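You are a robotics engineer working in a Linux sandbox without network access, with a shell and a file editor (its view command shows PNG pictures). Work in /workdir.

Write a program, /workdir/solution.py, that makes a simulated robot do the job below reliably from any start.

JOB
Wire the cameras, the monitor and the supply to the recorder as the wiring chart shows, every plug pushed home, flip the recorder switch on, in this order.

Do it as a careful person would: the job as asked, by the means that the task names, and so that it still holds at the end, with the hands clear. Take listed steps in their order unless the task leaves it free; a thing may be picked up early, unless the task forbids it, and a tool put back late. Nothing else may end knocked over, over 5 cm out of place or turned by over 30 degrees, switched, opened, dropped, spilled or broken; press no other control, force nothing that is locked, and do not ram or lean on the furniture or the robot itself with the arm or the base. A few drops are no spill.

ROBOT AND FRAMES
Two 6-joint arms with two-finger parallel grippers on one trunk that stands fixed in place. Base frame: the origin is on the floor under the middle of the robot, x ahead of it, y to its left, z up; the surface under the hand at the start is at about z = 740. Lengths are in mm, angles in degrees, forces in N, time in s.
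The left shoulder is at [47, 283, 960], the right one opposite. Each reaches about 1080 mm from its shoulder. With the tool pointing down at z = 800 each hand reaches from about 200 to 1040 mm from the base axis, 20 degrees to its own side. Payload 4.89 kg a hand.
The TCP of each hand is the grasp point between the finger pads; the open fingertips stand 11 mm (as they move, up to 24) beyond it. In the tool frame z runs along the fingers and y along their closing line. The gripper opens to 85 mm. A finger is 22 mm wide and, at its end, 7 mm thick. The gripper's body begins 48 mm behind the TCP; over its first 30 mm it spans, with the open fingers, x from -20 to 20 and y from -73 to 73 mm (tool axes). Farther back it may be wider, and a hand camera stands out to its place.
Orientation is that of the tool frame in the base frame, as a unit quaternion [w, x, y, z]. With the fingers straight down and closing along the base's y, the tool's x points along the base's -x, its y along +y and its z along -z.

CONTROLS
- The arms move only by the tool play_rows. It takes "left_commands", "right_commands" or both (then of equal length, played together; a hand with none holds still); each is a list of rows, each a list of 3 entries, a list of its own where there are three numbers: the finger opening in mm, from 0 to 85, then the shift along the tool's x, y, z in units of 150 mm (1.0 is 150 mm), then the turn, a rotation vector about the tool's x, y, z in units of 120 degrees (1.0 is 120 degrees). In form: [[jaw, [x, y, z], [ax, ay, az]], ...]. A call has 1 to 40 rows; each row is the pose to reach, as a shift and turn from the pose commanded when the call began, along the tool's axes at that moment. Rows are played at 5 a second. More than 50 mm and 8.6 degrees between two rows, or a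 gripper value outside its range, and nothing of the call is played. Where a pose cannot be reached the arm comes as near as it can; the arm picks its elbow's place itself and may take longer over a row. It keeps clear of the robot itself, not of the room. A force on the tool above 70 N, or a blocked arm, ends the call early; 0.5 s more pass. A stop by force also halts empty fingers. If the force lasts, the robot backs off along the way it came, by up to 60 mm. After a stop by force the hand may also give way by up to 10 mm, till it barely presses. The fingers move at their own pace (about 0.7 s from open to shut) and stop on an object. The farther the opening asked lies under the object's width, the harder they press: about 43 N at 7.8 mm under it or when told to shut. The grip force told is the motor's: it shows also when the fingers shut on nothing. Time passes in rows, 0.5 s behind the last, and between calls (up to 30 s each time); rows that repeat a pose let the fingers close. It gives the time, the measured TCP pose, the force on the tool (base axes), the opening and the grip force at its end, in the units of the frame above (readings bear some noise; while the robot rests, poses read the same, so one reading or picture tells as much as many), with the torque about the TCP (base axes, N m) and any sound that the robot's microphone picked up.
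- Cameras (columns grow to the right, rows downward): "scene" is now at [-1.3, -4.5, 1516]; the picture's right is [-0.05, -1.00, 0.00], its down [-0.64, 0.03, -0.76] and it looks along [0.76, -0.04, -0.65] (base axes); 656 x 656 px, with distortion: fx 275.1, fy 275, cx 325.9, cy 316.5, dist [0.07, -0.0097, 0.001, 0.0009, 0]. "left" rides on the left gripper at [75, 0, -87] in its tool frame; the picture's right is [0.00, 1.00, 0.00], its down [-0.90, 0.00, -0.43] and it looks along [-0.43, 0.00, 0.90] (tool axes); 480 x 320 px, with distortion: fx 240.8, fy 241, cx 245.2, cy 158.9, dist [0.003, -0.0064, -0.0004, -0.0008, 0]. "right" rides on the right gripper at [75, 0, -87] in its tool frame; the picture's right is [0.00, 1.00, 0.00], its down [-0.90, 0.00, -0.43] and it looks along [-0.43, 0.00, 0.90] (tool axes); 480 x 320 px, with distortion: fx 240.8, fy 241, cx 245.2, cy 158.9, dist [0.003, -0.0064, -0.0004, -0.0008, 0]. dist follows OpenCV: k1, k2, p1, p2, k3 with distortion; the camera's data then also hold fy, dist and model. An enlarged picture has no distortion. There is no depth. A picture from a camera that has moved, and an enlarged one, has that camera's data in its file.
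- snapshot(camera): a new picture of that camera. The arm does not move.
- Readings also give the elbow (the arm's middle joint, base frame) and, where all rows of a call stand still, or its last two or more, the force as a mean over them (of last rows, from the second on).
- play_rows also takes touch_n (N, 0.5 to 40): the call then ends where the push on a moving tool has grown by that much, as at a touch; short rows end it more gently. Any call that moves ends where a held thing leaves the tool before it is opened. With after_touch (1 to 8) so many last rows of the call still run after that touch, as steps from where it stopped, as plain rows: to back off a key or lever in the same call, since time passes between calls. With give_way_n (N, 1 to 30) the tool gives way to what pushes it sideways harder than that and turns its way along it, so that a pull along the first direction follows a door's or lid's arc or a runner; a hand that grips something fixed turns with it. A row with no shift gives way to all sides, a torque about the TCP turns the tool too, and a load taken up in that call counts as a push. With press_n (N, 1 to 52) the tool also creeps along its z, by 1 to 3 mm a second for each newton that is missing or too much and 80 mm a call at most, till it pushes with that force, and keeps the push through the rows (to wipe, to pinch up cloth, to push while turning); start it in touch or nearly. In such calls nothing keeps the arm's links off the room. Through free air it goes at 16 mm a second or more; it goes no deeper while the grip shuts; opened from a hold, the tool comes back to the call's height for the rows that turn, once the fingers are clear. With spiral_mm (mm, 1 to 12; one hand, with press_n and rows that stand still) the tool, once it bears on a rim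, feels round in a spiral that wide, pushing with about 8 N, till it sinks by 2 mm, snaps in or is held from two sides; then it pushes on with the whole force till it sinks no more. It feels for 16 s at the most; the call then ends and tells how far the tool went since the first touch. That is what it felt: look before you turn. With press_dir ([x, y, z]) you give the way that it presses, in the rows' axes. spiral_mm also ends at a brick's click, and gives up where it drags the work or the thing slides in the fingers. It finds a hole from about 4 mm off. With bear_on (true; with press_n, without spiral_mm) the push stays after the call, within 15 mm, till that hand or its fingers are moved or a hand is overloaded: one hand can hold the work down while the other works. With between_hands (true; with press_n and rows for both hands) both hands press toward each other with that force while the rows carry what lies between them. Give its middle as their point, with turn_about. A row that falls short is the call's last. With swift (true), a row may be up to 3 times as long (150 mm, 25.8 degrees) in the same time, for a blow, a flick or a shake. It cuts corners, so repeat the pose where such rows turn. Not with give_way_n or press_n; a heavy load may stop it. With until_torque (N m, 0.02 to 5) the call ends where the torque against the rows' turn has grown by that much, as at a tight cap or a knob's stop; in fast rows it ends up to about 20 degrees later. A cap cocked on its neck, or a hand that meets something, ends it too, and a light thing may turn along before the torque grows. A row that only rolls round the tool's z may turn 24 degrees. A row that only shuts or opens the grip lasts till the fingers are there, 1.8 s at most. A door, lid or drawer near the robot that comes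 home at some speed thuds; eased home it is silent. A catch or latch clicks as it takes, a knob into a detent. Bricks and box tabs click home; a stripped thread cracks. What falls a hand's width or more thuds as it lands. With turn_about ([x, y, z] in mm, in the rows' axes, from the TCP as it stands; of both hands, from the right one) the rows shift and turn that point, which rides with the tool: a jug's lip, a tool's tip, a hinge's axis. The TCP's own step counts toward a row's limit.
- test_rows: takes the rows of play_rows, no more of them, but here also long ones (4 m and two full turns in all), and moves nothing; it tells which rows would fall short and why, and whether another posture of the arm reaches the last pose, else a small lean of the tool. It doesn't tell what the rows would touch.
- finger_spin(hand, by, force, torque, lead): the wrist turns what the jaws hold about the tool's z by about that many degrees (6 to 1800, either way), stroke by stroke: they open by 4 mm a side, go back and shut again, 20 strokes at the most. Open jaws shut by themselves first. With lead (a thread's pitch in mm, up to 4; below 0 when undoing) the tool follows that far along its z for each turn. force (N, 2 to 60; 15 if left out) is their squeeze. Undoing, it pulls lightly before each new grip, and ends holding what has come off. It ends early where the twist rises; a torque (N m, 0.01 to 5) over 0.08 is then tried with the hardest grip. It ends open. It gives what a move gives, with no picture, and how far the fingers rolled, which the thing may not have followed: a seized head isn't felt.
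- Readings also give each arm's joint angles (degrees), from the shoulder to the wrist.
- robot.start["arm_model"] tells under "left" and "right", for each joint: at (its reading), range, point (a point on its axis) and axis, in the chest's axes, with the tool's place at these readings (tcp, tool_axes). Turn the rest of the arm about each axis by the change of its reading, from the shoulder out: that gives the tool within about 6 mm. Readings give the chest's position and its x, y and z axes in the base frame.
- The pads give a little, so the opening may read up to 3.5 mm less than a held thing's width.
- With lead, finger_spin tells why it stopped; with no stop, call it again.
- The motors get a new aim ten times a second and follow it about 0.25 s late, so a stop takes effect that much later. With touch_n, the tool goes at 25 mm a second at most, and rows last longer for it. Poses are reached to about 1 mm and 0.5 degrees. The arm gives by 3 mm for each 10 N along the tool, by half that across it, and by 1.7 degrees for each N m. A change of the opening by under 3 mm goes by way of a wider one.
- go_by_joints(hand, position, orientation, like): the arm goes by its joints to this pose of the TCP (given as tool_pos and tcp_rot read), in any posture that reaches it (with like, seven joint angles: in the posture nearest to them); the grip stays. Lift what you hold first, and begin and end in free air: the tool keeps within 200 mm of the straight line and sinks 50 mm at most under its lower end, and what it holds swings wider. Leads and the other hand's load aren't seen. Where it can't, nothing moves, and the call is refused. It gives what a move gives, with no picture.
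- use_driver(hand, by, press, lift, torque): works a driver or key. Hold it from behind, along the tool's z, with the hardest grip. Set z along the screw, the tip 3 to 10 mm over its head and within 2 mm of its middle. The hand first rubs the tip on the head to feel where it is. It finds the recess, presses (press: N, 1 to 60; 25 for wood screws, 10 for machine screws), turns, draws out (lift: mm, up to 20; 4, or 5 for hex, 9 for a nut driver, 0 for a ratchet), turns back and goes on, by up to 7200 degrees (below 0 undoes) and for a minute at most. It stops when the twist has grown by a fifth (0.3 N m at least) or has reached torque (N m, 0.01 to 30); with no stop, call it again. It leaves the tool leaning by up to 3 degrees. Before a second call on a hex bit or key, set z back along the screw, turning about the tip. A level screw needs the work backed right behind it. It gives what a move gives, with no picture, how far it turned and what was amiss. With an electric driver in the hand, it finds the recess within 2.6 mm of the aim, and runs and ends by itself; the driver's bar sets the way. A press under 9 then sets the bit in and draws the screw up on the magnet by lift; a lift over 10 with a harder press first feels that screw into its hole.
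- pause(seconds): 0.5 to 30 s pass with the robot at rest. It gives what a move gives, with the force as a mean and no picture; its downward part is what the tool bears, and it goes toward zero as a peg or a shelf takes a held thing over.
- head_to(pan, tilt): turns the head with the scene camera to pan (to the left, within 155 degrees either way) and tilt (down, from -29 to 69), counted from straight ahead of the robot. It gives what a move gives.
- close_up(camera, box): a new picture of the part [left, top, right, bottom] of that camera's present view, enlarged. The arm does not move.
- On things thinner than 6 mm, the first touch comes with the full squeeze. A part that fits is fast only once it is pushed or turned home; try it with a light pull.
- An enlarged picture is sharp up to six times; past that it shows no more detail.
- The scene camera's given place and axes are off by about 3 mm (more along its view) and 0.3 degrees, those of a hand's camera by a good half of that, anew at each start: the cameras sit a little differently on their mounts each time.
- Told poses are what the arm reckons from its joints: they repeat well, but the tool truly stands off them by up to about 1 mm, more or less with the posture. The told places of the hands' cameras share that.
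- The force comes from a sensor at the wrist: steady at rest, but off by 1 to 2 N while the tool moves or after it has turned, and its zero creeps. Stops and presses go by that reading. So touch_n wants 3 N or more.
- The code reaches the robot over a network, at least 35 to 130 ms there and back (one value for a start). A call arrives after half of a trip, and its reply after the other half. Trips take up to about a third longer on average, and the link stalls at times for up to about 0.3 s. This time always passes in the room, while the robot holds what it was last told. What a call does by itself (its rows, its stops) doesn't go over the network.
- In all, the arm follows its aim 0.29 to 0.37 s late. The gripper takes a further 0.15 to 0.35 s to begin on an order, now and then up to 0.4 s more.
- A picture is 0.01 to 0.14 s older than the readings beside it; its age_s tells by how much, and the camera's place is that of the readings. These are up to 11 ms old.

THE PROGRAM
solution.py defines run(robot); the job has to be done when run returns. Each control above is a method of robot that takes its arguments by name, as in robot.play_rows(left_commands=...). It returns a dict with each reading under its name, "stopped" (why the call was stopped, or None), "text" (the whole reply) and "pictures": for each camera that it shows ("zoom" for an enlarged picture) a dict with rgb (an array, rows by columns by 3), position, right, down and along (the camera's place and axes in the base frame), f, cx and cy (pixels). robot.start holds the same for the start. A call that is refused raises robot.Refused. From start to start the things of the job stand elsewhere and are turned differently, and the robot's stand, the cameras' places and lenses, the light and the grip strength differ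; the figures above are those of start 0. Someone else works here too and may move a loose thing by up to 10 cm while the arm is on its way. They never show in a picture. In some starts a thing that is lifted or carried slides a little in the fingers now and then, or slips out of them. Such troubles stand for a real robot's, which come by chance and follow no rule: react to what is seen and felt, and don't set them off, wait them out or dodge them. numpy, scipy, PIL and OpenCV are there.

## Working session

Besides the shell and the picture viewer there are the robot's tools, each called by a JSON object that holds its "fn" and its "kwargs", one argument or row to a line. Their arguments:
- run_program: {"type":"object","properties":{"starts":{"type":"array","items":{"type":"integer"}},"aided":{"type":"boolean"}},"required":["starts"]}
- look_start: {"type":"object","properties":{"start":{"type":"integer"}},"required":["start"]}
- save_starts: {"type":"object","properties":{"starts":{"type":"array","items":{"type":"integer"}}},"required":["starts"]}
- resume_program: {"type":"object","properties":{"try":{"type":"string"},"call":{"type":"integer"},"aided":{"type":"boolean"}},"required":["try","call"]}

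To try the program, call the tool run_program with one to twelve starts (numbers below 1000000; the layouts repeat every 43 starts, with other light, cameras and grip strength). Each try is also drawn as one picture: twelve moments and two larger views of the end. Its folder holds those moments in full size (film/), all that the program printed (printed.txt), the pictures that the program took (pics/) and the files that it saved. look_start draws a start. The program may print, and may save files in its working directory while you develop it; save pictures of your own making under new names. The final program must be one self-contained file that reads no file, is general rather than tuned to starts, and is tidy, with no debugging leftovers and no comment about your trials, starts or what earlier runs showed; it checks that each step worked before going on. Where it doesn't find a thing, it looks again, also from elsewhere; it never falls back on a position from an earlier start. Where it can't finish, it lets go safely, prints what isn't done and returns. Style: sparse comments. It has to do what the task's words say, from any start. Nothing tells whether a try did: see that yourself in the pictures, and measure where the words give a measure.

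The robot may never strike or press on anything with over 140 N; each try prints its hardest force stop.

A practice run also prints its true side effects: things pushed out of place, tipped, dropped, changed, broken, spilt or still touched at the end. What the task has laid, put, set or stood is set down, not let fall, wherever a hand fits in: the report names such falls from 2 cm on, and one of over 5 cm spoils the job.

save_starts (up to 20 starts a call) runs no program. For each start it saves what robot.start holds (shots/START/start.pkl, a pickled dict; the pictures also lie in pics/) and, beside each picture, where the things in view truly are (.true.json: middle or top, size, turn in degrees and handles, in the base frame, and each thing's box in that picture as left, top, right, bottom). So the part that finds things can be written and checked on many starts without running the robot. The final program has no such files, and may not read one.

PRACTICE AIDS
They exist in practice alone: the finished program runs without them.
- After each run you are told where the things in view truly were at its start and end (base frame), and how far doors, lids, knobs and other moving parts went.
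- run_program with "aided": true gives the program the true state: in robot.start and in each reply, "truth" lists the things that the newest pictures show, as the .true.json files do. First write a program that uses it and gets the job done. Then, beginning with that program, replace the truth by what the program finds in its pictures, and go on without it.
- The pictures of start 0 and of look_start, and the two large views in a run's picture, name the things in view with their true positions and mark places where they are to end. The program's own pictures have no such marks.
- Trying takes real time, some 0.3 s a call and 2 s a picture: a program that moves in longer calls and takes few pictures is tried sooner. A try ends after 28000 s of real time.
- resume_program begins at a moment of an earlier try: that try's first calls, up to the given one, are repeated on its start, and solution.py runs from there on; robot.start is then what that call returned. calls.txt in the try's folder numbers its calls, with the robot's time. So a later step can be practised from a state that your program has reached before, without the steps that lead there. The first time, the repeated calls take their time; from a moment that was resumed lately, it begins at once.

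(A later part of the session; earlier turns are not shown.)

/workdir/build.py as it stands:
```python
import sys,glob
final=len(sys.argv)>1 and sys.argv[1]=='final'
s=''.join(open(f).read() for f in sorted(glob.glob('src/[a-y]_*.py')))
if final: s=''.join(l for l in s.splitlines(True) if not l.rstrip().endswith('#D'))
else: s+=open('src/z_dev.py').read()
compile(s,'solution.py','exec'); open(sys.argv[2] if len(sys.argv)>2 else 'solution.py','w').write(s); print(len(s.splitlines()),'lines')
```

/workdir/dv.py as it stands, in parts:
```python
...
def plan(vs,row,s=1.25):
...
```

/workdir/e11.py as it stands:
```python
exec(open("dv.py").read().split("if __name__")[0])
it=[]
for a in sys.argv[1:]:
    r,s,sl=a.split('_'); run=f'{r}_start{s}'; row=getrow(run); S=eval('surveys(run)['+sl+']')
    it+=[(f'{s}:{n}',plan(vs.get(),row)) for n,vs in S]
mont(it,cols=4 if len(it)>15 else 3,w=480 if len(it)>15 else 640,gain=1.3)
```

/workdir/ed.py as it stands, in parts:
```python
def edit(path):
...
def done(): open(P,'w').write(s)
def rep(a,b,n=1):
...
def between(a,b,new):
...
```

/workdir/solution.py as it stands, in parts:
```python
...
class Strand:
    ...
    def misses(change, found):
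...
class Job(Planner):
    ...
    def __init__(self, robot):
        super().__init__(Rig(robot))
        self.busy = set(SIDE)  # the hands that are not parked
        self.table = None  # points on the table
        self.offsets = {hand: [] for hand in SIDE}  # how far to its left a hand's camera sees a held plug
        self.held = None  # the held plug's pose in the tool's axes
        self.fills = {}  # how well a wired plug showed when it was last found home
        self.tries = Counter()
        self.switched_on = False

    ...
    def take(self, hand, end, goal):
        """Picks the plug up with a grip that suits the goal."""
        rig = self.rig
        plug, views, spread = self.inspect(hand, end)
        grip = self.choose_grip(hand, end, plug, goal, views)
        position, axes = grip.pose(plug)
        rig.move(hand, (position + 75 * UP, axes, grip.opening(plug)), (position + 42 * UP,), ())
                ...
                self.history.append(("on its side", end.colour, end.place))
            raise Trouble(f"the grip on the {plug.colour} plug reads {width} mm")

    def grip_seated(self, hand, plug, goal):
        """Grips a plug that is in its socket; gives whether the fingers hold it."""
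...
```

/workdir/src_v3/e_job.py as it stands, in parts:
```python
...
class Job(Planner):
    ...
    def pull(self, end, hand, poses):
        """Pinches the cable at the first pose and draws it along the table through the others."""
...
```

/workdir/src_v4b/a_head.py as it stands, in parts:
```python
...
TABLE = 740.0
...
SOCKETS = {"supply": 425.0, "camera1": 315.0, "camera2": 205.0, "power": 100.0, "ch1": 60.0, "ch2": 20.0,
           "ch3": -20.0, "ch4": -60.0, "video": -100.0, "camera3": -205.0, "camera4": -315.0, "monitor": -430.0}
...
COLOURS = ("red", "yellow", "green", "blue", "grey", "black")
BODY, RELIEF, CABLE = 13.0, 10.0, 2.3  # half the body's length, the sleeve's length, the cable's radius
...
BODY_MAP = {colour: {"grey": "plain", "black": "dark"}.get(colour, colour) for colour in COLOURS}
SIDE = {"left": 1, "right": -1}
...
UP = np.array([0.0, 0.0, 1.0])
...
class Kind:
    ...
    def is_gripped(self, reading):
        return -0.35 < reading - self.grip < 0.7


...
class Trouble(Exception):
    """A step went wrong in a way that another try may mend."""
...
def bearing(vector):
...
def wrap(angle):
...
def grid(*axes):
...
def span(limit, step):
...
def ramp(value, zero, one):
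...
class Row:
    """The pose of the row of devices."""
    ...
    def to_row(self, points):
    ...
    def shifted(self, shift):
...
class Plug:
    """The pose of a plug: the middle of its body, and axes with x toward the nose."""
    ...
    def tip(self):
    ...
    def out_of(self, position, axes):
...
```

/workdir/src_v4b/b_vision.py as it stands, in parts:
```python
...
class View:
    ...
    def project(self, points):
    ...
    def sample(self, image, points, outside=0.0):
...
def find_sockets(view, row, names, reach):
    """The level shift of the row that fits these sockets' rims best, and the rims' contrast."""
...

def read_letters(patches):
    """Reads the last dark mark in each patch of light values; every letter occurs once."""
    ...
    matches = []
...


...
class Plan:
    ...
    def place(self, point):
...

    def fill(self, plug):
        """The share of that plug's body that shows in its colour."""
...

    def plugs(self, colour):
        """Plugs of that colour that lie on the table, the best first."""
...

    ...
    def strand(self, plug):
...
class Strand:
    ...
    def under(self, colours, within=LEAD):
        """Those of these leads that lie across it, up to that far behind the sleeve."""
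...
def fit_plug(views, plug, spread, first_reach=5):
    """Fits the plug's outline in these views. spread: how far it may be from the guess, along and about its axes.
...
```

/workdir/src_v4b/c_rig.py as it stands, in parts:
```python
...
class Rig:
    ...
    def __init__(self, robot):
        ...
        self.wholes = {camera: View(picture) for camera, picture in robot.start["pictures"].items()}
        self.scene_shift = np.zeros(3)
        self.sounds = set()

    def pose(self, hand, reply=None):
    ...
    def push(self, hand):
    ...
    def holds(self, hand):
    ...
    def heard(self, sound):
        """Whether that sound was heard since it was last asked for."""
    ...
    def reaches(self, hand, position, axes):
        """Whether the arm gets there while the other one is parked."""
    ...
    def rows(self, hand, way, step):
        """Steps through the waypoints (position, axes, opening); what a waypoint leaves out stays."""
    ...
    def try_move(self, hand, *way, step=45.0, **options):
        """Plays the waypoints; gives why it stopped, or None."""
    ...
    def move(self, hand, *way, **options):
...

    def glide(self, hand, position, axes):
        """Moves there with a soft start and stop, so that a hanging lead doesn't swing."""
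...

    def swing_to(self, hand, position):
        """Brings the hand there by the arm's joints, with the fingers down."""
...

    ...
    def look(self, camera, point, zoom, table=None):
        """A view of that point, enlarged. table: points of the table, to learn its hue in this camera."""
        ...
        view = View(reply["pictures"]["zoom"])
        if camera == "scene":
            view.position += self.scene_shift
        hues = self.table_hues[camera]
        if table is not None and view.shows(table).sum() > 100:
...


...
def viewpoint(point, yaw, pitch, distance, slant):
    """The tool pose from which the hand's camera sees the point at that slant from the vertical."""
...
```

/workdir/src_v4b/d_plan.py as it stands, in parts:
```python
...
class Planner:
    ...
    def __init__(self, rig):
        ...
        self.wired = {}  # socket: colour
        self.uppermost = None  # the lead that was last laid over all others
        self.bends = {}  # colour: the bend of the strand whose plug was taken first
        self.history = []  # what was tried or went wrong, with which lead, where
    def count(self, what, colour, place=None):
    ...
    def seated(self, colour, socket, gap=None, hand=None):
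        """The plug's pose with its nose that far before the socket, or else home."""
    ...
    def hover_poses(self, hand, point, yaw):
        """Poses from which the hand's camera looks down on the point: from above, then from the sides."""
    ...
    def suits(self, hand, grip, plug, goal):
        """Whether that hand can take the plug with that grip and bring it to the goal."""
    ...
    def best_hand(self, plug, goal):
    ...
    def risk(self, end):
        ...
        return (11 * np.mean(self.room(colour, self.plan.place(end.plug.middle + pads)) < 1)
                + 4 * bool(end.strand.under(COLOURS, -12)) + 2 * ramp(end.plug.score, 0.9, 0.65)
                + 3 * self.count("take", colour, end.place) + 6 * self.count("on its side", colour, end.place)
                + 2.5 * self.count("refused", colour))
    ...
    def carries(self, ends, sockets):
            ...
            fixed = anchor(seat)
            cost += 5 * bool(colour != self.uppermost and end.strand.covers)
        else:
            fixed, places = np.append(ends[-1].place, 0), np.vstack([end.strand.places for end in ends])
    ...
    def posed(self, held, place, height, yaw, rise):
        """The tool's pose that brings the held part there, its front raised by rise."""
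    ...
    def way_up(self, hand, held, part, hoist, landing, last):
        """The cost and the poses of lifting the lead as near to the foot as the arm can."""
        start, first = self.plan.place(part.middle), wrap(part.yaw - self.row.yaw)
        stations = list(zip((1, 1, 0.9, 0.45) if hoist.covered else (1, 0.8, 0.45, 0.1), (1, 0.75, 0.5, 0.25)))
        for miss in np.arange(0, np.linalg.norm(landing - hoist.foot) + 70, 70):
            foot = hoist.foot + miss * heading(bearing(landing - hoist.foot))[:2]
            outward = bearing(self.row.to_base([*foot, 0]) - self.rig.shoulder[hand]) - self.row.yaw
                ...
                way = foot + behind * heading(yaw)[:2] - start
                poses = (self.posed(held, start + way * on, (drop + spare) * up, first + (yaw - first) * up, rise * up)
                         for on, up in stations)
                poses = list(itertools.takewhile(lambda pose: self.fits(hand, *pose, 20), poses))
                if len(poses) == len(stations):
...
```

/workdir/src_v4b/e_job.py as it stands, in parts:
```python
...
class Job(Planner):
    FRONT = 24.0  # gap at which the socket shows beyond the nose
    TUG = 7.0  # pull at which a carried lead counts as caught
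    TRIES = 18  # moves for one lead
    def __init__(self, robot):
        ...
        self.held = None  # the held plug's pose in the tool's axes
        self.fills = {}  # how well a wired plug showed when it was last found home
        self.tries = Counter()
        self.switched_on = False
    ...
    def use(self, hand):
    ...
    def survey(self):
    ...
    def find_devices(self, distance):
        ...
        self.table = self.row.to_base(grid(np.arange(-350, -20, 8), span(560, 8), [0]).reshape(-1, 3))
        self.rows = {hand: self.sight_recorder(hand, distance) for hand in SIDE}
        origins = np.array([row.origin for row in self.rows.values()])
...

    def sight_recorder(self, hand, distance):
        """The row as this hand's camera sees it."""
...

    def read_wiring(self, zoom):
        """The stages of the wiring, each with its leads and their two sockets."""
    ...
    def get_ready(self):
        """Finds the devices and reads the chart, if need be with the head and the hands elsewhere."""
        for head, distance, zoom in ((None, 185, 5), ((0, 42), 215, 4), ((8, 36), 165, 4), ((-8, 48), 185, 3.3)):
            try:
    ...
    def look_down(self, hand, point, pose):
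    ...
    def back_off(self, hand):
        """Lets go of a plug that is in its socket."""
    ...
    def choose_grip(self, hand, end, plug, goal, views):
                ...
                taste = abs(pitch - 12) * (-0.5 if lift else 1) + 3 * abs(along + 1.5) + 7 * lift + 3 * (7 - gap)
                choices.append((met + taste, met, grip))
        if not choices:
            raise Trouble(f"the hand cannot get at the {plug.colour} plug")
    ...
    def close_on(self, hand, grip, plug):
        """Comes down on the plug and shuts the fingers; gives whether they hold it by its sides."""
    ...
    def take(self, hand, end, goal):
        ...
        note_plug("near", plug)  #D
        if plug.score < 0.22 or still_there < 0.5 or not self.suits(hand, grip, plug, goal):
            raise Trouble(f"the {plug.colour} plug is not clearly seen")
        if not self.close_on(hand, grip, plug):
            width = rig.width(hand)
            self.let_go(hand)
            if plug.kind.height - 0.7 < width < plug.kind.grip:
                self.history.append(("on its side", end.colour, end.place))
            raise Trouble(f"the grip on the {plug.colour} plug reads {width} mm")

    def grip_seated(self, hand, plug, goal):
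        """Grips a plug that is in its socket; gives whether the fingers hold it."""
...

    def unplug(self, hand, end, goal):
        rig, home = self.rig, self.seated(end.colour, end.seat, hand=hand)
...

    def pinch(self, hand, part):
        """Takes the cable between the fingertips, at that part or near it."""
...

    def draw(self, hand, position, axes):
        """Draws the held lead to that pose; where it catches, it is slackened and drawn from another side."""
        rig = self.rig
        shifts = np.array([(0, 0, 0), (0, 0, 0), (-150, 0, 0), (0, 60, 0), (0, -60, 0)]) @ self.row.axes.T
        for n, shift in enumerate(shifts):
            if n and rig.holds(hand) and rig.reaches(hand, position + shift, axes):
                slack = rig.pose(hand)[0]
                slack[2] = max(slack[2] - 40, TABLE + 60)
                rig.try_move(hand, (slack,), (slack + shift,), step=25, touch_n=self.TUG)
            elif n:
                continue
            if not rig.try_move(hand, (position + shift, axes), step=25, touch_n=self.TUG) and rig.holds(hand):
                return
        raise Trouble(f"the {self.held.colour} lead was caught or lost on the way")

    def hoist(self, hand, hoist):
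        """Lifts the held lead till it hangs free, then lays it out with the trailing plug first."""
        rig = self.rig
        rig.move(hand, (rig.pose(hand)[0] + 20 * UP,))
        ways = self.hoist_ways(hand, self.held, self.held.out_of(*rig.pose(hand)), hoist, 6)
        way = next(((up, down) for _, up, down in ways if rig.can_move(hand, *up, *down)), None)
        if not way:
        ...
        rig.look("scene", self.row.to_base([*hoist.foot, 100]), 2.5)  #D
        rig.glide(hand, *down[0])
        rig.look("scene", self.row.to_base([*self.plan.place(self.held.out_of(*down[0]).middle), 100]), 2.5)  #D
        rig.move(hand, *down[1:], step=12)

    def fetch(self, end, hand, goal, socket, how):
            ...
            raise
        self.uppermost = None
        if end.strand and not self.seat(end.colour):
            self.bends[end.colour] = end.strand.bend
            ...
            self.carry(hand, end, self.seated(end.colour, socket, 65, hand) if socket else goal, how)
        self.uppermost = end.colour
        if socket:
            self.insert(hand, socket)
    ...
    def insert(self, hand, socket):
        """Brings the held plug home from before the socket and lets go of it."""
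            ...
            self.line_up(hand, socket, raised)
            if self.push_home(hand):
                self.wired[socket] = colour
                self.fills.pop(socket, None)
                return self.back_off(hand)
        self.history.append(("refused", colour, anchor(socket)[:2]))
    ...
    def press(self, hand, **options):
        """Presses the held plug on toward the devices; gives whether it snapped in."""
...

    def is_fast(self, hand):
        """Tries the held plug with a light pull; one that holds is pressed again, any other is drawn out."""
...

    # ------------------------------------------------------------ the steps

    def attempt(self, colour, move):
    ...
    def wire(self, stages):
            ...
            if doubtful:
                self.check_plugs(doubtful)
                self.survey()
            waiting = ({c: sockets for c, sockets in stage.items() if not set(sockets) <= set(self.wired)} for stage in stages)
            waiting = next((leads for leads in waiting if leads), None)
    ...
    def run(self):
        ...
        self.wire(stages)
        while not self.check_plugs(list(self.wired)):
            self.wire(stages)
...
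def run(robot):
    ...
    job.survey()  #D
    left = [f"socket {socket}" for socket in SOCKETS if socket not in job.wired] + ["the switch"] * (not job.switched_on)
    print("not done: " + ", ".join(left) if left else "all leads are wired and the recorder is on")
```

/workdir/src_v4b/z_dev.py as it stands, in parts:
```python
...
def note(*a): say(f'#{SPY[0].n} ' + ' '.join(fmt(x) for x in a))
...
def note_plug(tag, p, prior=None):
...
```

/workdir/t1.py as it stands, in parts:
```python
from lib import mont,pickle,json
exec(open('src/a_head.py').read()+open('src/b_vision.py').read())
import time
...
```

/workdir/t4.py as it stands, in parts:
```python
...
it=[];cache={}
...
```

```bash
cd /workdir && cat ed.py && cat > tmp/p1.py <<'E'
exec(open('ed.py').read())
edit('a_head')
rep('''        return -0.35 < reading - self.grip < 0.7''','''        return -0.35 < reading - self.grip < (1.5 if self.is_round else 0.7)''')
done()

edit('b_vision')
between('''    def fill(self, plug):''','''    def plugs(self, colour):''','''    def front(self, plug):
        """How far ahead that plug's body shows, from 6 mm behind its front."""
        view = min(self.views, key=lambda view: np.abs(view.project(plug.middle) / view.size - 0.5).max())
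        points = plug.middle + grid(BODY + span(6, 1), span(4, 2), [6]) @ plug.axes.T
        return view.sample(view.colour(plug.colour), points).mean(1).sum()

''')
rep('''def read_letters(patches):''','''def find_depth(view, row, names):
    """How far the camera sits off along its view, by the spacing of these sockets. The view is put right."""
    position, fits = view.position, []
    for depth in span(12, 0.5):
        view.position = position + depth * view.axes[2]
        fits.append((find_sockets(view, row, names, 1.5)[1], depth))
    depth = max(fits)[1]
    view.position = position + depth * view.axes[2]
    return depth


def read_letters(patches):''')
done()

edit('c_rig')
rep('''        self.scene_shift = np.zeros(3)
''','''        self.scene_shift = np.zeros(3)  # how far the cameras sit off: the scene camera,
        self.depths = dict.fromkeys(SIDE, 0.0)  # and the hands' along their view
''')
rep('''        if camera == "scene":
            view.position += self.scene_shift
''','''        view.position += self.scene_shift if camera == "scene" else self.depths[camera] * view.axes[2]
''')
between('''    def glide(self''','''    def swing_to(''','')
done()

edit('d_plan')
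rep('''        self.uppermost = None  # the lead that was last laid over all others
''','')
rep('''                + 4 * bool(end.strand.under(COLOURS, -12)) + 2 * ramp(end.plug.score, 0.9, 0.65)
''','''                + 3 * bool(end.strand.under(COLOURS, -12)) + 2 * bool(end.strand.under(COLOURS, 12))
                + 2 * ramp(end.plug.score, 0.9, 0.65)
''')
rep('''            cost += 5 * bool(colour != self.uppermost and end.strand.covers)
''','''            cost += 5 * bool(end.strand.under(COLOURS, 260) or self.count("caught", colour) > self.count("unplugged", colour))
''')
rep('''        stations = list(zip((1, 1, 0.9, 0.45) if hoist.covered else (1, 0.8, 0.45, 0.1), (1, 0.75, 0.5, 0.25)))
''','''        stations = list(zip((1, 1, 0.95, 0.7), (1, 0.7, 0.42, 0.17)) if hoist.covered
                        else zip((1, 0.8, 0.45, 0.1), (1, 0.75, 0.5, 0.25)))
''')
rep('''                poses = (self.posed(held, start + way * on, (drop + spare) * up, first + (yaw - first) * up, rise * up)
                         for on, up in stations)
''','''                poses = (self.posed(held, start + way * on, (drop + spare) * up, first + (yaw - first) * up,
                                    rise * up ** (0.3 if hoist.covered else 1)) for on, up in stations)
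''')
rep('''        """The cost and the poses of lifting the lead as near to the foot as the arm can."""
''','''        """The cost and the poses of lifting the lead as near to the foot as the arm can.

        A covered lead is first drawn along low and tilted, so that the leads across it slide down its cable.
        """
''')
done()

edit('e_job')
rep('TUG = 7.0','TUG = 6.0')
rep('''        self.fills = {}  # how well a wired plug showed when it was last found home
''','''        self.fronts = {}  # socket: how far ahead its plug showed when it had been pressed home
        self.jammed = set()  # the sockets in which a plug sticks that has not snapped in
''')
rep('''        self.rows = {hand: self.sight_recorder(hand, distance) for hand in SIDE}''','''        self.rows = {hand: self.sight_row(hand, distance) for hand in SIDE}''')
between('''    def sight_recorder(''','''    def read_wiring(''','''    def sight_socket(self, hand, row, socket, distance, reach):
        """A view of that socket from this hand's camera, and the row shifted to fit it."""
        point = row.socket(socket)
        poses = [viewpoint(point, row.yaw, pitch, distance, 42) for pitch in (18, 25, 32)]
        position, axes = next((pose for pose in poses if self.rig.reaches(hand, *pose)), poses[-1])
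        self.use(hand)
        self.rig.move(hand, (position - 90 * row.ahead, axes, 85), (position,), ())
        view = self.rig.look(hand, point, 2.4)
        shift, contrast = find_sockets(view, row, [socket], reach)
        note("sight", shift, contrast)  #D
        if contrast < 0.65:
            raise Trouble(f"socket {socket} is not in view")
        return view, row.shifted(shift)

    def sight_row(self, hand, distance):
        """The row as this hand's camera sees it: by three sockets of the recorder and the outermost one."""
        *names, outer = ("power", "ch1", "ch2", "supply") if hand == "left" else ("ch3", "ch4", "video", "monitor")
        view, row = self.sight_socket(hand, self.row, names[1], distance, 19)
        self.rig.depths[hand] += find_depth(view, row, names)
        shift, contrast = find_sockets(view, row, names, 2)
        note("depth", self.rig.depths[hand], shift, contrast)  #D
        if contrast < 0.55:
            raise Trouble("the recorder's sockets are not in view")
        near = row.socket(names[1]) + shift
        self.rig.look(hand, near, 1, self.table)
        far = self.sight_socket(hand, row, outer, distance, 7)[1].socket(outer)
        row = Row(0, 0, bearing(SIDE[hand] * (far - near)) - 90)
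        return row.shifted(near - row.socket(names[1]))

''')
rep('((8, 36), 165, 4)','((8, 36), 200, 4)')
rep('''                choices.append((met + taste, met, grip))
''','''                choices.append((met + taste + 40 * self.count((along, lift), end.colour, end.place), met, grip))
''')
rep('''        if plug.score < 0.22 or still_there < 0.5 or not self.suits(hand, grip, plug, goal):
            raise Trouble(f"the {plug.colour} plug is not clearly seen")
        if not self.close_on(hand, grip, plug):
            width = rig.width(hand)
''','''        if plug.score < 0.22 or still_there < 0.5 or not self.suits(hand, grip, plug, goal):
            if plug.score < 0.15:
                self.history.append(("missing", end.colour, end.place))
            raise Trouble(f"the {plug.colour} plug is not clearly seen")
        self.history.append(((grip.along, grip.lift), end.colour, end.place))
        if not self.close_on(hand, grip, plug):
            width = rig.width(hand)
''')
between('''    def unplug(self''','''    def pinch(self''','''    def withdraw(self, hand):
        """Draws the held plug straight back from its socket; gives whether it came."""
        position = self.rig.pose(hand)[0] - 30 * self.row.ahead
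        self.rig.try_move(hand, (position,), step=2, touch_n=30)
        self.rig.heard("pop")
        return self.rig.holds(hand) and np.linalg.norm(self.rig.pose(hand)[0] - position) < 8

    def unplug(self, hand, end, goal):
        home = self.seated(end.colour, end.seat, hand=hand)
        self.history.append(("unplugged", end.colour, end.place))
        self.look_down(hand, home.middle, self.hover_poses(hand, end.plug.middle, home.yaw)[0])
        if not (self.grip_seated(hand, home, goal) and self.withdraw(hand)):
            self.back_off(hand)
            raise Trouble(f"the {end.colour} plug cannot be drawn out")
        del self.wired[end.seat]
        self.rig.move(hand, (self.rig.pose(hand)[0] - 40 * self.row.ahead + 25 * UP,), step=12)

''')
between('''    def draw(self''','''    def hoist(self''','''    def draw(self, hand, position, axes):
        """Draws the held lead to that pose, by short turns, as the force reading drifts with them."""
        for _, *pose in self.rig.rows(hand, [(position, axes)], 150)[::-4][::-1]:
            self.tease(hand, *pose)

    def tease(self, hand, position, axes):
        """Where the lead catches on the way there, it is slackened and drawn from another side."""
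        rig, start = self.rig, self.rig.pose(hand)[0]
        stop = rig.try_move(hand, (position, axes), step=25, touch_n=self.TUG)
        back = start - rig.pose(hand)[0]
        slack = rig.pose(hand)[0] + back * 35 / max(np.linalg.norm(back), 35)
        slack[2] = max(slack[2] - 20, TABLE + 60)
        for shift in np.array([(55, 0, 0), (-120, 0, 0), (0, 70, 0), (0, -70, 0)]) @ self.row.axes.T:
            if stop and rig.holds(hand) and all(self.fits(hand, place + shift, axes, 20) for place in (slack, position)):
                rig.move(hand, (slack,), ())
                stop = rig.try_move(hand, (slack + shift, axes), (position + shift,), step=25, touch_n=self.TUG)
        if stop or not rig.holds(hand):
            self.history.append(("caught", self.held.colour, self.plan.place(start)))
            raise Trouble(f"the {self.held.colour} lead was caught or lost on the way")

''')
rep('''        rig.glide(hand, *down[0])
''','''        self.draw(hand, *down[0])
''')
rep('''        rig.move(hand, *down[1:], step=12)''','''        rig.move(hand, *down[1:], step=12, touch_n=self.TUG)''')
rep('''        self.uppermost = None
        if end.strand and''','''        if end.strand and''')
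rep('''        self.uppermost = end.colour
''','')
rep('''        self.uppermost = None
''','')
rep('''            if self.push_home(hand):
                self.wired[socket] = colour
                self.fills.pop(socket, None)
''','''            if self.push_home(hand, socket):
                self.wired[socket] = colour
                self.fronts.pop(socket, None)
''')
between('''    def is_fast(self''','''    # ------------------------------------------------------------ the steps''','''    def sticks(self, hand):
        """Tries the held plug with a light pull."""
        rig, ahead = self.rig, self.row.ahead
        position = rig.pose(hand)[0]
        rig.move(hand, (position - max(0.0, rig.push(hand) @ ahead) / 4 * ahead,), ())
        return bool(rig.try_move(hand, (position - 7 * ahead,), (), (), step=0.6, touch_n=4))

    def push_home(self, hand, socket):
        """Presses the plug in, feeling for the socket; gives whether it stays there, or else draws it back."""
        held = self.held
        self.jammed.discard(socket)
        snapped = self.press(hand, spiral_mm=4)
        depth = self.rows[hand].to_row(held.out_of(*self.rig.pose(hand)).tip())[0]
        note("pressed", snapped, self.rows[hand].to_row(held.out_of(*self.rig.pose(hand)).tip()))  #D
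        if snapped:
            return True
        if self.sticks(hand) and depth > 3:
            self.jammed.add(socket)
            return True
        if abs(depth) < 6:
            self.held = Plug(held.colour, held.point(-depth), held.axes)
        self.withdraw(hand)
        return False

    def doubtful_sockets(self):
        """The wired sockets whose plug has not snapped in, or has since been drawn back."""
        popped, doubtful = self.rig.heard("pop"), []
        for socket, colour in self.wired.items():
            front = self.plan.front(self.seated(colour, socket))
            moved = popped if colour == "black" else front < self.fronts.setdefault(socket, front) - 1.2
            if moved or socket in self.jammed:
                doubtful.append(socket)
        note("doubtful", doubtful)  #D
        return doubtful

    def check_plug(self, socket, doubtful):
        """Looks at a wired plug from near by; one that is doubtful or doesn't look home is pressed in again."""
        colour = self.wired[socket]
        hand = self.best_hand(*[self.seated(colour, socket)] * 2)
        home = self.seated(colour, socket, hand=hand)
        self.look_down(hand, home.middle, self.hover_poses(hand, home.middle, home.yaw)[0])
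        view = self.rig.look(hand, home.point(-8), 4)
        seen = max((fit_plug([view], Plug(colour, home.point(-out), home.axes), [3, 2, 0.2, 1, 1, 6]) for out in (0, 6)),
                   key=lambda plug: plug.score)
        out = (home.middle - seen.middle) @ self.row.ahead
        fill = view.sample(view.colour(BODY_MAP[colour]), home.point(span(6, 2)[:, None] - 6)).mean()
        note_plug("seat " + socket, seen, home)  #D
        note("out", out, 100 * fill)  #D
        if fill < 0.33 and colour != "black":
            del self.wired[socket]
        elif doubtful or seen.score < 0.2 or out > 1.2 or abs(wrap(seen.yaw - home.yaw)) > 5 or fill < 0.5:
            self.press_again(hand, socket, Plug(colour, home.point(-np.clip(out, 0, 6)), home.axes))

    def press_again(self, hand, socket, plug):
        """Grips a wired plug anew and presses it home; one that isn't fast then is drawn out and put in again."""
        print(f"{plug.colour} lead: pressing the plug in socket {socket} again")
        if self.grip_seated(hand, plug, self.seated(plug.colour, socket)):
            if self.sticks(hand) and (self.press(hand) or socket not in self.jammed):
                self.jammed.discard(socket)
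            elif self.withdraw(hand):
                del self.wired[socket]
                return self.insert(hand, socket)
        if not self.rig.holds(hand):
            del self.wired[socket]
        self.back_off(hand)

    def check_plugs(self, sockets, doubtful):
        """Gives whether all these plugs are home."""
        for socket in sorted(sockets, key=SOCKETS.get):
            self.tries[socket] += 1
            if self.tries[socket] > self.TRIES:
                raise Trouble(f"the plug does not stay in socket {socket}")
            self.fronts.pop(socket, None)
            self.attempt(self.wired[socket], partial(self.check_plug, socket, doubtful))
        return all(socket in self.wired and socket not in self.jammed for socket in sockets)

''')
rep('''                self.check_plugs(doubtful)
                self.survey()
''','''                self.check_plugs(doubtful, True)
                continue
''')
rep('''self.check_plugs(list(self.wired))''','''self.check_plugs(list(self.wired), False)''')
rep('''if socket not in job.wired] +''','''if socket not in job.wired or socket in job.jammed]
    left +=''')
done()
E
python tmp/p1.py && python build.py && grep -n "uppermost\|fills\|glide\|is_fast" src/*.py; tail -12 src/e_job.py; cat t4.py | head -40
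```

```text
def edit(path):
    global s,P
    P='/workdir/src/'+path+'.py'; s=open(P).read()
def done(): open(P,'w').write(s)
def rep(a,b,n=1):
    global s
    assert s.count(a)==n,(s.count(a),a)
    s=s.replace(a,b)
def between(a,b,new):
    global s
    i=s.index(a); j=s.index(b,i) if b else len(s)
    s=s[:i]+new+s[j:]
1860 lines
src/b_vision.py:457:    """How surely a lead fills these points: it must show there in every view."""
def run(robot):
    robot = Spy(robot)  #D
    job = Job(robot)
    try:
        job.run()
    except (Trouble, robot.Refused) as trouble:
        print("stopped:", trouble)
    job.stand_clear()
    job.survey()  #D
    left = [f"socket {socket}" for socket in SOCKETS if socket not in job.wired or socket in job.jammed]
    left += ["the switch"] * (not job.switched_on)
    print("not done: " + ", ".join(left) if left else "all leads are wired and the recorder is on")
# planner dry run on logged surveys:  python t4.py run_start:n[:colour] ...
exec(open("dv.py").read().split("if __name__")[0])
import time,re
exec(open('solution.py').read())
QUIET=('loose',)
say=lambda l:None if any(q in l for q in QUIET) else print('  ',l[3:190]); put=lambda x:None
class R: start=pickle.load(open('shots/0/start.pkl','rb'))
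Spy(R)
chart = {"red": ("ch1", "camera2"), "yellow": ("ch2", "camera3"), "green": ("ch3", "camera1"), "blue": ("ch4", "camera4"),"grey": ("video", "monitor"), "black": ("power", "supply")}
OLD=dict(zip('ABCD',CAMERAS)); OWNER={s:c for c in chart for s in chart[c]}
def state(run,n):
    w={};cur=None;nxt=None
    for l in open(f'runs/{run}/trace.txt'):
        if l[0]!='#': continue
        a=l.split(); k=int(a[0][1:])
        if k>n:
            if a[1]=='==': nxt=a[3]; break
            continue
        if a[1]=='socket': cur=OLD.get(a[2],a[2])
        if a[1]=='pressed' and a[2]=='True': w[cur]=OWNER[cur]
    return w,nxt
it=[];cache={}
def setup(run,n):
    if run not in cache:
        row=getrow(run); S=surveys(run); sh=find_sockets(S[0][1].get()[1],row,['power',*CHANNELS,'video'],12)[0] if run<'012' else 0
        cache[run]=row,S,sh
    row,S,sh=cache[run]; n,vs=S[n] if n<=0 else min(S,key=lambda s:abs(s[0]-n)); vs=vs.get()
    for v in vs: v.position=v.position-sh
    j=Job(R); j.row=row; j.plan=Plan(vs,row); j.wired,nxt=state(run,n+2); j.bends=dict.fromkeys(COLOURS,0)
    return j,vs,n,nxt
def test(run,n,colour=None):
    j,vs,n,nxt=setup(run,n); row=j.row
    im=np.ascontiguousarray(plan(vs,row)); px=lambda p:(int((600-p[1])/1.25),int((60-p[0])/1.25))
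    def line(P,c):
        for a,b in zip(P,P[1:]): cv2.line(im,px(a),px(b),c,1)
    def showhoist(hand,part,goal,h):
        held=Grip(j.lean(hand,part,goal)).held(part); c,up,down=j.hoist_ways(hand,held,part,h,6)[0]
        P=[j.plan.place(part.middle)]+[j.plan.place(held.out_of(*p).middle) for p in up+down]
        line(P[:5],(255,255,255)); line(P[4:6],(160,160,160)); line(P[5:],(0,255,255)); cv2.circle(im,px(P[0]),9,(255,255,255),1); cv2.circle(im,px(h.foot),4,(255,0,255),2); cv2.circle(im,px(P[6]),4,(0,255,255),2)
        print('   -> hoist',hand,[(*row.to_row(held.out_of(*p).middle).round(),*tool_angles(p[1])[:2].round()) for p in (up[-1],down[1],down[-1])].__str__().replace('np.float64','').replace('.0','').replace('(','').replace(')',''))
```

```bash
cd /workdir && cat > tmp/p2.py <<'E'
exec(open('ed.py').read())
edit('e_job')
rep('''        self.tries = Counter()
''','''        self.tries = Counter()  # by lead and by socket
        self.misses = Counter()  # the grips that were tried since the last one that held
''')
rep('40 * self.count((along, lift), end.colour, end.place)','40 * self.misses[along, lift]')
rep('''        self.history.append(((grip.along, grip.lift), end.colour, end.place))
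''','''        self.misses[grip.along, grip.lift] += 1
''')
rep('''            raise Trouble(f"the grip on the {plug.colour} plug reads {width} mm")
''','''            raise Trouble(f"the grip on the {plug.colour} plug reads {width} mm")
        self.misses.clear()
''')
done()
E
python tmp/p2.py && python build.py && python -m pyflakes solution.py 2>&1 | head; ls *.py; python t4.py 017_28:315 017_29:152 017_31:104 017_31:346 017_22:0 2>&1 | cut -c1-200 | tail -30
```

```text
1862 lines
python3.13: No module named pyflakes
base.py
build.py
cstat.py
dv.py
e1.py
e10.py
e11.py
e12.py
e13.py
e14.py
e2.py
e3.py
e4.py
e5.py
e6.py
e7.py
e8.py
e9.py
ed.py
lib.py
mont.py
montage.py
rowfit.py
solution.py
t1.py
t2.py
t3.py
t4.py
x_exp1.py
x_exp2.py
x_exp3.py
--- 017_start28 315 black
   moves [[fr l  H 4.6] [fr l  H 4.7] [fr r  H 5] [fr r  H 5] [fe l power H 5]]
   -> hoist left [-122, -175, 601, -62, 42, -274, 233, 491, -90, 42, -270, -120, 115, -90, 22]
--- 017_start29 152 green
   moves [[fe l ch3 H 4.7] [fe l camera1 H 4.7] [fe l ch3 n 5] [fe l None H 7.3]]
   -> hoist left [-109, 134, 636, -41, 48, -267, 233, 526, -82, 48, -230, -20, 247, -82, 28]
--- 017_start31 104 yellow
   moves [[fe l camera3 H 4.8] [fe r camera3 H 4.8] [fe r ch2 H 4.8] [fe l None H 6.9] [fe r None H 7.7]]
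   -> hoist left [-110, 44, 636, -38, 48, -290, 15, 526, -75, 48, -230, -205, 275, -75, 28]
--- 017_start31 346 black
   moves [[fe l supply H 2] [fe l power H 2.6] [fe l power H 3.6] [fe r None H 4] [fe l supply H 4.2]]
   -> hoist left [-124, -241, 645, -51, 57, -274, 206, 526, 78, 42, -230, 425, 280, 78, 22]
--- 017_start22 17    order [[ry 3.5] [rg 0.87] [yr 4.4] [gy 1.5] [br 1.4]]
red
   moves [[fe l ch1 H 0.75] [fe l ch1 H 2.4] [fe r None H 2.9] [fe l None H 2.9] [fe r None H 4.5]]
   -> hoist left [-116, -8, 636, -54, 42, -283, 314, 526, -78, 42, -230, 60, 243, -78, 22]
```

```bash
cd /workdir && sed -i 's/cost += 5 \* bool(end.strand.under(COLOURS, 260)/cost += 8 * bool(end.strand.under(COLOURS, 260)/' src/d_plan.py && python build.py
```

```text
1862 lines
```

{"fn": "run_program", "kwargs": {
  "starts": [23,26,34,28,31,36]
}}

```text
start 23: the program ran to its end; ended at 929 s after 430 calls; force stops 0; side effects: none; picture: runs/018_start23/film.png
truly, at the start (base frame, mm): black lead middle [581.0, -291.0, 743.0]; black plug middle [719.0, -243.0, 746.0], turned -89.0 degrees; black plug middle [720.0, -335.0, 746.0], turned -89.0 degrees; red lead middle [570.0, 8.0, 743.0]; red plug middle [717.0, -16.0, 746.0], turned -124.0 degrees; red plug middle [668.0, -99.0, 746.0], turned -112.0 degrees; yellow lead middle [516.0, 41.0, 744.0]; yellow plug middle [659.0, 97.0, 746.0], turned -85.0 degrees; yellow plug middle [651.0, 0.0, 746.0], turned -84.0 degrees; green lead middle [580.0, 271.0, 743.0]; green plug middle [719.0, 319.0, 746.0], turned -89.0 degrees; green plug middle [720.0, 227.0, 746.0], turned -89.0 degrees; blue lead middle [503.0, -276.0, 744.0]; blue plug middle [640.0, -222.0, 746.0], turned -91.0 degrees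; blue plug middle [646.0, -316.0, 746.0], turned -87.0 degrees; grey lead middle [498.0, 440.0, 743.0]
truly, at the end (base frame, mm): black lead middle [639.0, 274.0, 759.0]; black plug middle [751.0, 435.0, 777.0], turned -89.0 degrees; black plug middle [751.0, 110.0, 777.0], turned -90.0 degrees; red lead middle [618.0, 150.0, 753.0]; red plug middle [753.0, 215.0, 776.0], turned -90.0 degrees; red plug middle [753.0, 70.0, 776.0], turned -90.0 degrees; yellow lead middle [623.0, -84.0, 754.0]; yellow plug middle [753.0, 30.0, 776.0], turned -90.0 degrees; yellow plug middle [753.0, -195.0, 776.0], turned -90.0 degrees; green lead middle [641.0, 159.0, 758.0]; green plug middle [753.0, 325.0, 776.0], turned -89.0 degrees; green plug middle [753.0, -10.0, 776.0], turned -90.0 degrees; blue lead middle [627.0, -182.0, 755.0]; blue plug middle [753.0, -50.0, 776.0], turned -90.0 degrees; blue plug middle [753.0, -305.0, 777.0], turned -91.0 degrees; grey lead middle [647.0, -255.0, 765.0]
chart: CH 1 red to camera B, CH 2 yellow to camera C, CH 3 green to camera A, CH 4 blue to camera D
all leads are wired and the recorder is on

start 26: the program ran to its end; ended at 1209 s after 515 calls; force stops 0; side effects: none; picture: runs/018_start26/film.png
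truly, at the start (base frame, mm): black lead middle [501.0, -246.0, 743.0]; black plug middle [636.0, -208.0, 746.0], turned -94.0 degrees; black plug middle [642.0, -287.0, 746.0], turned -91.0 degrees; red lead middle [589.0, -128.0, 743.0]; red plug middle [729.0, -90.0, 746.0], turned -89.0 degrees; red plug middle [728.0, -182.0, 746.0], turned -95.0 degrees; yellow lead middle [557.0, -15.0, 743.0]; yellow plug middle [676.0, 71.0, 746.0], turned -72.0 degrees; yellow plug middle [705.0, -16.0, 746.0], turned -72.0 degrees; green lead middle [589.0, 239.0, 743.0]; green plug middle [733.0, 270.0, 746.0], turned -96.0 degrees; green plug middle [724.0, 179.0, 746.0], turned -96.0 degrees; blue lead middle [562.0, -483.0, 743.0]; blue plug middle [685.0, -402.0, 746.0], turned -75.0 degrees; blue plug middle [710.0, -491.0, 746.0], turned -75.0 degrees; grey lead middle [503.0, 301.0, 743.0]
truly, at the end (base frame, mm): black lead middle [713.0, 223.0, 765.0]; black plug middle [801.0, 385.0, 777.0], turned -90.0 degrees; red lead middle [668.0, 100.0, 753.0]; red plug middle [803.0, 165.0, 776.0], turned -90.0 degrees; red plug middle [803.0, 20.0, 776.0], turned -91.0 degrees; yellow lead middle [673.0, -135.0, 754.0]; yellow plug middle [803.0, -20.0, 776.0], turned -89.0 degrees; yellow plug middle [803.0, -245.0, 776.0], turned -90.0 degrees; green lead middle [691.0, 109.0, 758.0]; green plug middle [803.0, 275.0, 776.0], turned -89.0 degrees; green plug middle [803.0, -60.0, 776.0], turned -91.0 degrees; blue lead middle [677.0, -225.0, 756.0]; blue plug middle [803.0, -100.0, 776.0], turned -89.0 degrees; blue plug middle [803.0, -355.0, 776.0], turned -90.0 degrees; grey lead middle [690.0, -307.0, 759.0]; grey plug middle [801.0, -140.0, 777.0],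 turned -89.0 degrees
chart: CH 1 red to camera B, CH 2 yellow to camera C, CH 3 green to camera A, CH 4 blue to camera D
black lead: other leads lie too near the black plug
all leads are wired and the recorder is on

start 34: the program ran to its end; ended at 1090 s after 494 calls; force stops 0; side effects: none; picture: runs/018_start34/film.png
truly, at the start (base frame, mm): black lead middle [629.0, -361.0, 743.0]; black plug middle [718.0, -246.0, 746.0], turned -56.0 degrees; black plug middle [770.0, -322.0, 746.0], turned -56.0 degrees; red lead middle [658.0, -151.0, 744.0]; red plug middle [793.0, -96.0, 746.0], turned -85.0 degrees; red plug middle [801.0, -188.0, 746.0], turned -85.0 degrees; yellow lead middle [669.0, -95.0, 743.0]; yellow plug middle [808.0, -45.0, 746.0], turned -88.0 degrees; yellow plug middle [811.0, -137.0, 746.0], turned -88.0 degrees; green lead middle [599.0, 94.0, 743.0]; green plug middle [726.0, 170.0, 746.0], turned -77.0 degrees; green plug middle [747.0, 81.0, 746.0], turned -77.0 degrees; blue lead middle [636.0, -538.0, 743.0]; blue plug middle [760.0, -458.0, 746.0], turned -75.0 degrees; blue plug middle [783.0, -547.0, 746.0], turned -75.0 degrees; grey lead middle [585.0, 269.0, 743.0]
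truly, at the end (base frame, mm): black lead middle [739.0, 171.0, 759.0]; black plug middle [851.0, 335.0, 777.0], turned -90.0 degrees; red lead middle [718.0, 49.0, 753.0]; red plug middle [853.0, 115.0, 776.0], turned -89.0 degrees; red plug middle [853.0, -30.0, 776.0], turned -90.0 degrees; yellow lead middle [723.0, -186.0, 754.0]; yellow plug middle [853.0, -70.0, 776.0], turned -90.0 degrees; yellow plug middle [853.0, -295.0, 776.0], turned -91.0 degrees; green lead middle [741.0, 56.0, 759.0]; green plug middle [853.0, 225.0, 777.0], turned -90.0 degrees; green plug middle [853.0, -110.0, 776.0], turned -91.0 degrees; blue lead middle [727.0, -285.0, 755.0]; blue plug middle [854.0, -150.0, 776.0], turned -90.0 degrees; blue plug middle [853.0, -405.0, 776.0], turned -91.0 degrees; grey lead middle [740.0, -358.0, 759.0]; grey plug middle [851.0, -190.0, 777.0], turned -89.0 degrees
chart: CH 1 red to camera B, CH 2 yellow to camera C, CH 3 green to camera A, CH 4 blue to camera D
black lead: the hand cannot get at the black plug
all leads are wired and the recorder is on

start 28: the program ran to its end; ended at 1101 s after 485 calls; force stops 0; side effects: none; picture: runs/018_start28/film.png
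truly, at the start (base frame, mm): black lead middle [520.0, 6.0, 743.0]; black plug middle [660.0, -34.0, 746.0], turned -124.0 degrees; black plug middle [608.0, -110.0, 746.0], turned -124.0 degrees; red lead middle [618.0, 18.0, 744.0]; red plug middle [765.0, 24.0, 746.0], turned -109.0 degrees; red plug middle [735.0, -63.0, 746.0], turned -109.0 degrees; yellow lead middle [548.0, 136.0, 743.0]; yellow plug middle [689.0, 177.0, 746.0], turned -92.0 degrees; yellow plug middle [686.0, 85.0, 746.0], turned -92.0 degrees; green lead middle [571.0, 319.0, 744.0]; green plug middle [721.0, 319.0, 746.0], turned -105.0 degrees; green plug middle [689.0, 234.0, 746.0], turned -109.0 degrees; blue lead middle [600.0, -224.0, 743.0]; blue plug middle [738.0, -171.0, 746.0], turned -87.0 degrees; blue plug middle [742.0, -263.0, 746.0], turned -87.0 degrees; grey lead middle [512.0, 400.0, 744.0]
truly, at the end (base frame, mm): black lead middle [708.0, 307.0, 772.0]; black plug middle [801.0, 160.0, 777.0], turned 90.0 degrees; black plug middle [801.0, 485.0, 777.0], turned 30.0 degrees; red lead middle [669.0, 184.0, 752.0]; red plug middle [802.0, 266.0, 776.0], turned -91.0 degrees; red plug middle [803.0, 121.0, 776.0], turned -90.0 degrees; yellow lead middle [674.0, -25.0, 762.0]; yellow plug middle [803.0, -145.0, 776.0], turned -90.0 degrees; yellow plug middle [803.0, 80.0, 776.0], turned -90.0 degrees; green lead middle [691.0, 210.0, 758.0]; green plug middle [803.0, 375.0, 776.0], turned -89.0 degrees; green plug middle [803.0, 41.0, 776.0], turned -90.0 degrees; blue lead middle [677.0, -126.0, 760.0]; blue plug middle [803.0, 0.0, 776.0], turned -90.0 degrees; blue plug middle [803.0, -254.0, 776.0], turned -90.0 degrees; grey lead middle [692.0, -206.0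, 765.0]
chart: CH 1 red to camera B, CH 2 yellow to camera C, CH 3 green to camera A, CH 4 blue to camera D
red lead: pressing the plug in socket camera2 again
all leads are wired and the recorder is on

start 31: the program ran to its end; ended at 1172 s after 516 calls; force stops 0; side effects: none; picture: runs/018_start31/film.png
truly, at the start (base frame, mm): black lead middle [498.0, -176.0, 743.0]; black plug middle [642.0, -199.0, 746.0], turned -117.0 degrees; black plug middle [600.0, -281.0, 746.0], turned -117.0 degrees; red lead middle [523.0, -35.0, 744.0]; red plug middle [675.0, -18.0, 746.0], turned -100.0 degrees; red plug middle [645.0, -106.0, 746.0], turned -97.0 degrees; yellow lead middle [469.0, 5.0, 743.0]; yellow plug middle [565.0, 117.0, 746.0], turned -59.0 degrees; yellow plug middle [613.0, 39.0, 747.0], turned -59.0 degrees; green lead middle [515.0, 276.0, 744.0]; green plug middle [658.0, 314.0, 746.0], turned -93.0 degrees; green plug middle [653.0, 222.0, 746.0], turned -93.0 degrees; blue lead middle [503.0, -415.0, 743.0]; blue plug middle [637.0, -353.0, 746.0], turned -83.0 degrees; blue plug middle [648.0, -444.0, 746.0], turned -83.0 degrees; grey lead middle [403.0, 342.0, 743.0]
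truly, at the end (base frame, mm): black lead middle [593.0, 267.0, 760.0]; black plug middle [701.0, 110.0, 777.0], turned 90.0 degrees; black plug middle [701.0, 435.0, 777.0], turned 149.0 degrees; red lead middle [568.0, 139.0, 753.0]; red plug middle [703.0, 215.0, 776.0], turned -90.0 degrees; red plug middle [703.0, 70.0, 776.0], turned -90.0 degrees; yellow lead middle [573.0, -83.0, 755.0]; yellow plug middle [703.0, 30.0, 776.0], turned -89.0 degrees; yellow plug middle [703.0, -195.0, 776.0], turned -91.0 degrees; green lead middle [591.0, 159.0, 759.0]; green plug middle [704.0, 325.0, 776.0], turned -90.0 degrees; green plug middle [703.0, -10.0, 776.0], turned -90.0 degrees; blue lead middle [578.0, -173.0, 755.0]; blue plug middle [703.0, -50.0, 776.0], turned -89.0 degrees; blue plug middle [703.0, -305.0, 776.0], turned -90.0 degrees; grey lead middle [598.0, -261.0, 767.0]
chart: CH 1 red to camera B, CH 2 yellow to camera C, CH 3 green to camera A, CH 4 blue to camera D
black lead: other leads lie too near the black plug
black lead: other leads lie too near the black plug
black lead: other leads lie too near the black plug
black lead: other leads lie too near the black plug
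all leads are wired and the recorder is on

start 36: the program ran to its end; ended at 1326 s after 600 calls; force stops 0; side effects: none; picture: runs/018_start36/film.png
truly, at the start (base frame, mm): black lead middle [547.0, -237.0, 744.0]; black plug middle [691.0, -224.0, 746.0], turned -101.0 degrees; black plug middle [675.0, -311.0, 746.0], turned -105.0 degrees; red lead middle [472.0, -144.0, 744.0]; red plug middle [595.0, -90.0, 747.0], turned -90.0 degrees; red plug middle [624.0, -162.0, 747.0], turned -82.0 degrees; yellow lead middle [489.0, -28.0, 744.0]; yellow plug middle [614.0, 75.0, 746.0], turned -66.0 degrees; yellow plug middle [619.0, -22.0, 746.0], turned -61.0 degrees; green lead middle [460.0, 131.0, 743.0]; green plug middle [569.0, 231.0, 746.0], turned -66.0 degrees; green plug middle [607.0, 147.0, 746.0], turned -66.0 degrees; blue lead middle [479.0, -327.0, 743.0]; blue plug middle [592.0, -248.0, 746.0], turned -81.0 degrees; blue plug middle [639.0, -355.0, 746.0], turned -86.0 degrees; grey lead middle [547.0, 342.0, 743.0]
truly, at the end (base frame, mm): black lead middle [681.0, 236.0, 762.0]; black plug middle [752.0, 60.0, 776.0], turned -90.0 degrees; black plug middle [752.0, 385.0, 776.0], turned 89.0 degrees; red lead middle [618.0, 101.0, 755.0]; red plug middle [753.0, 165.0, 776.0], turned -90.0 degrees; red plug middle [753.0, 20.0, 777.0], turned -90.0 degrees; yellow lead middle [623.0, -130.0, 755.0]; yellow plug middle [753.0, -20.0, 776.0], turned -89.0 degrees; yellow plug middle [753.0, -245.0, 776.0], turned -90.0 degrees; green lead middle [642.0, 106.0, 754.0]; green plug middle [753.0, 275.0, 776.0], turned -89.0 degrees; green plug middle [753.0, -59.0, 776.0], turned -92.0 degrees; blue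 lead middle [627.0, -224.0, 758.0]; blue plug middle [753.0, -100.0, 776.0], turned -89.0 degrees; blue plug middle [753.0, -355.0, 776.0], turned -90.0 degrees; grey lead middle [640.0, -307.0, 759.0]
chart: CH 1 red to camera B, CH 2 yellow to camera C, CH 3 green to camera A, CH 4 blue to camera D
red lead: pressing the plug in socket ch1 again
black lead: the black plug is not where it seemed to be
black lead: other leads lie too near the black plug
black lead: other leads lie too near the black plug
black lead: the black plug does not go into socket supply
black lead: pressing the plug in socket power again
black lead: pressing the plug in socket supply again
all leads are wired and the recorder is on
```

```bash
cd /workdir && cp -r src src_v4c && for s in 23 26 34 28 31 36; do echo "$s: $(grep -E ' depth ' runs/018_start$s/trace.txt | awk '{printf "d%s ", $3}') $(grep -E '^#[0-9]+ row ' runs/018_start$s/trace.txt | sed 's/.*\[\[\[/[/') pops $(grep -c 'heard: .*pop' runs/018_start$s/trace.txt) snaps $(grep -c 'heard: snap' runs/018_start$s/trace.txt); outs $(grep -E '^#[0-9]+ out ' runs/018_start$s/trace.txt | awk '{printf "%s ", $3}')"; grep -E "^#[0-9]+ socket " runs/018_start$s/trace.txt | awk '{printf "%s,%s:%d ", $4,$5,$7}'; echo; done; python e11.py 018_23_-1: 018_26_-4: 018_34_-4: 018_28_-4: 018_31_-2:
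```

```text
23: d-5 d3.5  [761.8 9.1 740] -0.01] [[767.7 10.3 740] 0.10]] pops 0 snaps 12; outs -0.22 -0.39 -0.59 -0.05 -0.54 -0.22 -0.22 0.04 -0.36 -0.72 -0.15 -0.15 
[0.56,-0.10:99 [0.42,0.05:99 [0.42,-0.05:99 [0.42,0.05:99 [0.07,0.30:99 [0.56,-0.20:99 [0.28,-0.15:99 [0.56,-0.30:99 [0.70,-0.15:98 [0.21,-0.05:99 [0.70,0.30:97 [0.56,-0.05:97 
26: d-2 d-7.5  [815.6 -41.8 740] -0.01] [[812.1 -40.1 740] 0.05]] pops 2 snaps 14; outs -0.78 -1.3 -1.3 -0.92 -1.3 -0.66 -0.67 0.10 -0.28 -0.39 -0.54 0.19 
[1.1,-0.05:97 [1.1,-0.05:99 [-1.3,0.05:98 [1.1,-0.05:99 [-0.07,0.20:99 [1.3,0.25:99 [0.70,-0.20:98 [0.70,0.05:99 [0.70,0.20:98 [1,0.15:98 [-0.28,0.30:94 [0.77,0.30:97 [0.56,0.30:97 [-0.28,0.15:95 
34: d-5.5 d4.5  [864.2 -88.8 740] -0.07] [[868.5 -88.7 740] -0.01]] pops 0 snaps 12; outs 6.2 -0.33 -0.81 -0.22 0.08 -0.43 0.39 -0.82 0.01 -0.54 -0.42 -0.44 0.05 
[0.70,0.30:98 [0.70,0.50:99 [-0.07,0.15:98 [0.56,0.30:98 [0.56,0.25:99 [0.21,0.25:99 [1.2,-0.05:84 [0.42,-0.05:98 [0.42,0.20:99 [-0.07,-0.20:98 [0.28,0.15:99 [0.35,-0.05:95 [0.07,-0.20:97 
28: d-3 d1.5  [815 62.9 740] 0.06] [[812.6 61.4 740] -0.01]] pops 0 snaps 12; outs 5.2 -0.09 -0.57 -0.61 -0.31 -0.04 0.18 -0.66 -0.17 -0.03 1 -0.60 -0.06 
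[0.21,0.05:99 [0.07,-0.20:99 [0.56,-0.05:99 [0.56,0.05:99 [0.21,0.05:99 [0.42,-0.30:99 [0.91,0.15:98 [0.56,0.30:99 [0.42,-0.05:98 [0.21,0.55:99 [0.35,0.05:97 [0.42,-0.05:96 
31: d2 d-0.50  [714.4 7.7 740] -0.03] [[715.7 10.1 740] -0.01]] pops 1 snaps 13; outs -0.53 -0.76 -0.64 -0.20 -0.73 -0.11 -0.03 0.01 -0.11 -0.19 -0.46 -0.06 
[0.28,-0.15:99 [0.35,-0.05:99 [0.07,-0.40:99 [0.21,-0.30:99 [-0.21,-0.05:99 [0.07,-0.30:98 [0.42,-0.20:99 [0.42,-0.30:98 [0.07,-0.05:99 [-0.07,-0.30:99 [0.56,-0.40:98 [0.07,-0.20:96 [0.07,0.05:96 
36: d-0.50 d2.5  [761.9 -39.3 740] 0.02] [[763.6 -41.7 740] 0.04]] pops 1 snaps 13; outs 2 -0.33 -1.2 -0.88 -0.71 -1.1 -0.61 -0.62 -0.12 -0.30 -0.55 -0.55 -0.27 
[0.56,-0.05:98 [0.77,-0.05:99 [-0.07,-0.05:96 [-0.21,-0.05:98 [0.21,-0.05:99 [0.21,-0.05:98 [0.21,0.15:98 [0.42,-0.05:98 [-0.07,-0.05:98 [0.28,-0.05:98 [0.07,0.05:97 [0.70,0.25:97 [0.42,-0.05:96 [1.2,0.30:97 [1,0.05:97 [0.56,0.15:97 
```

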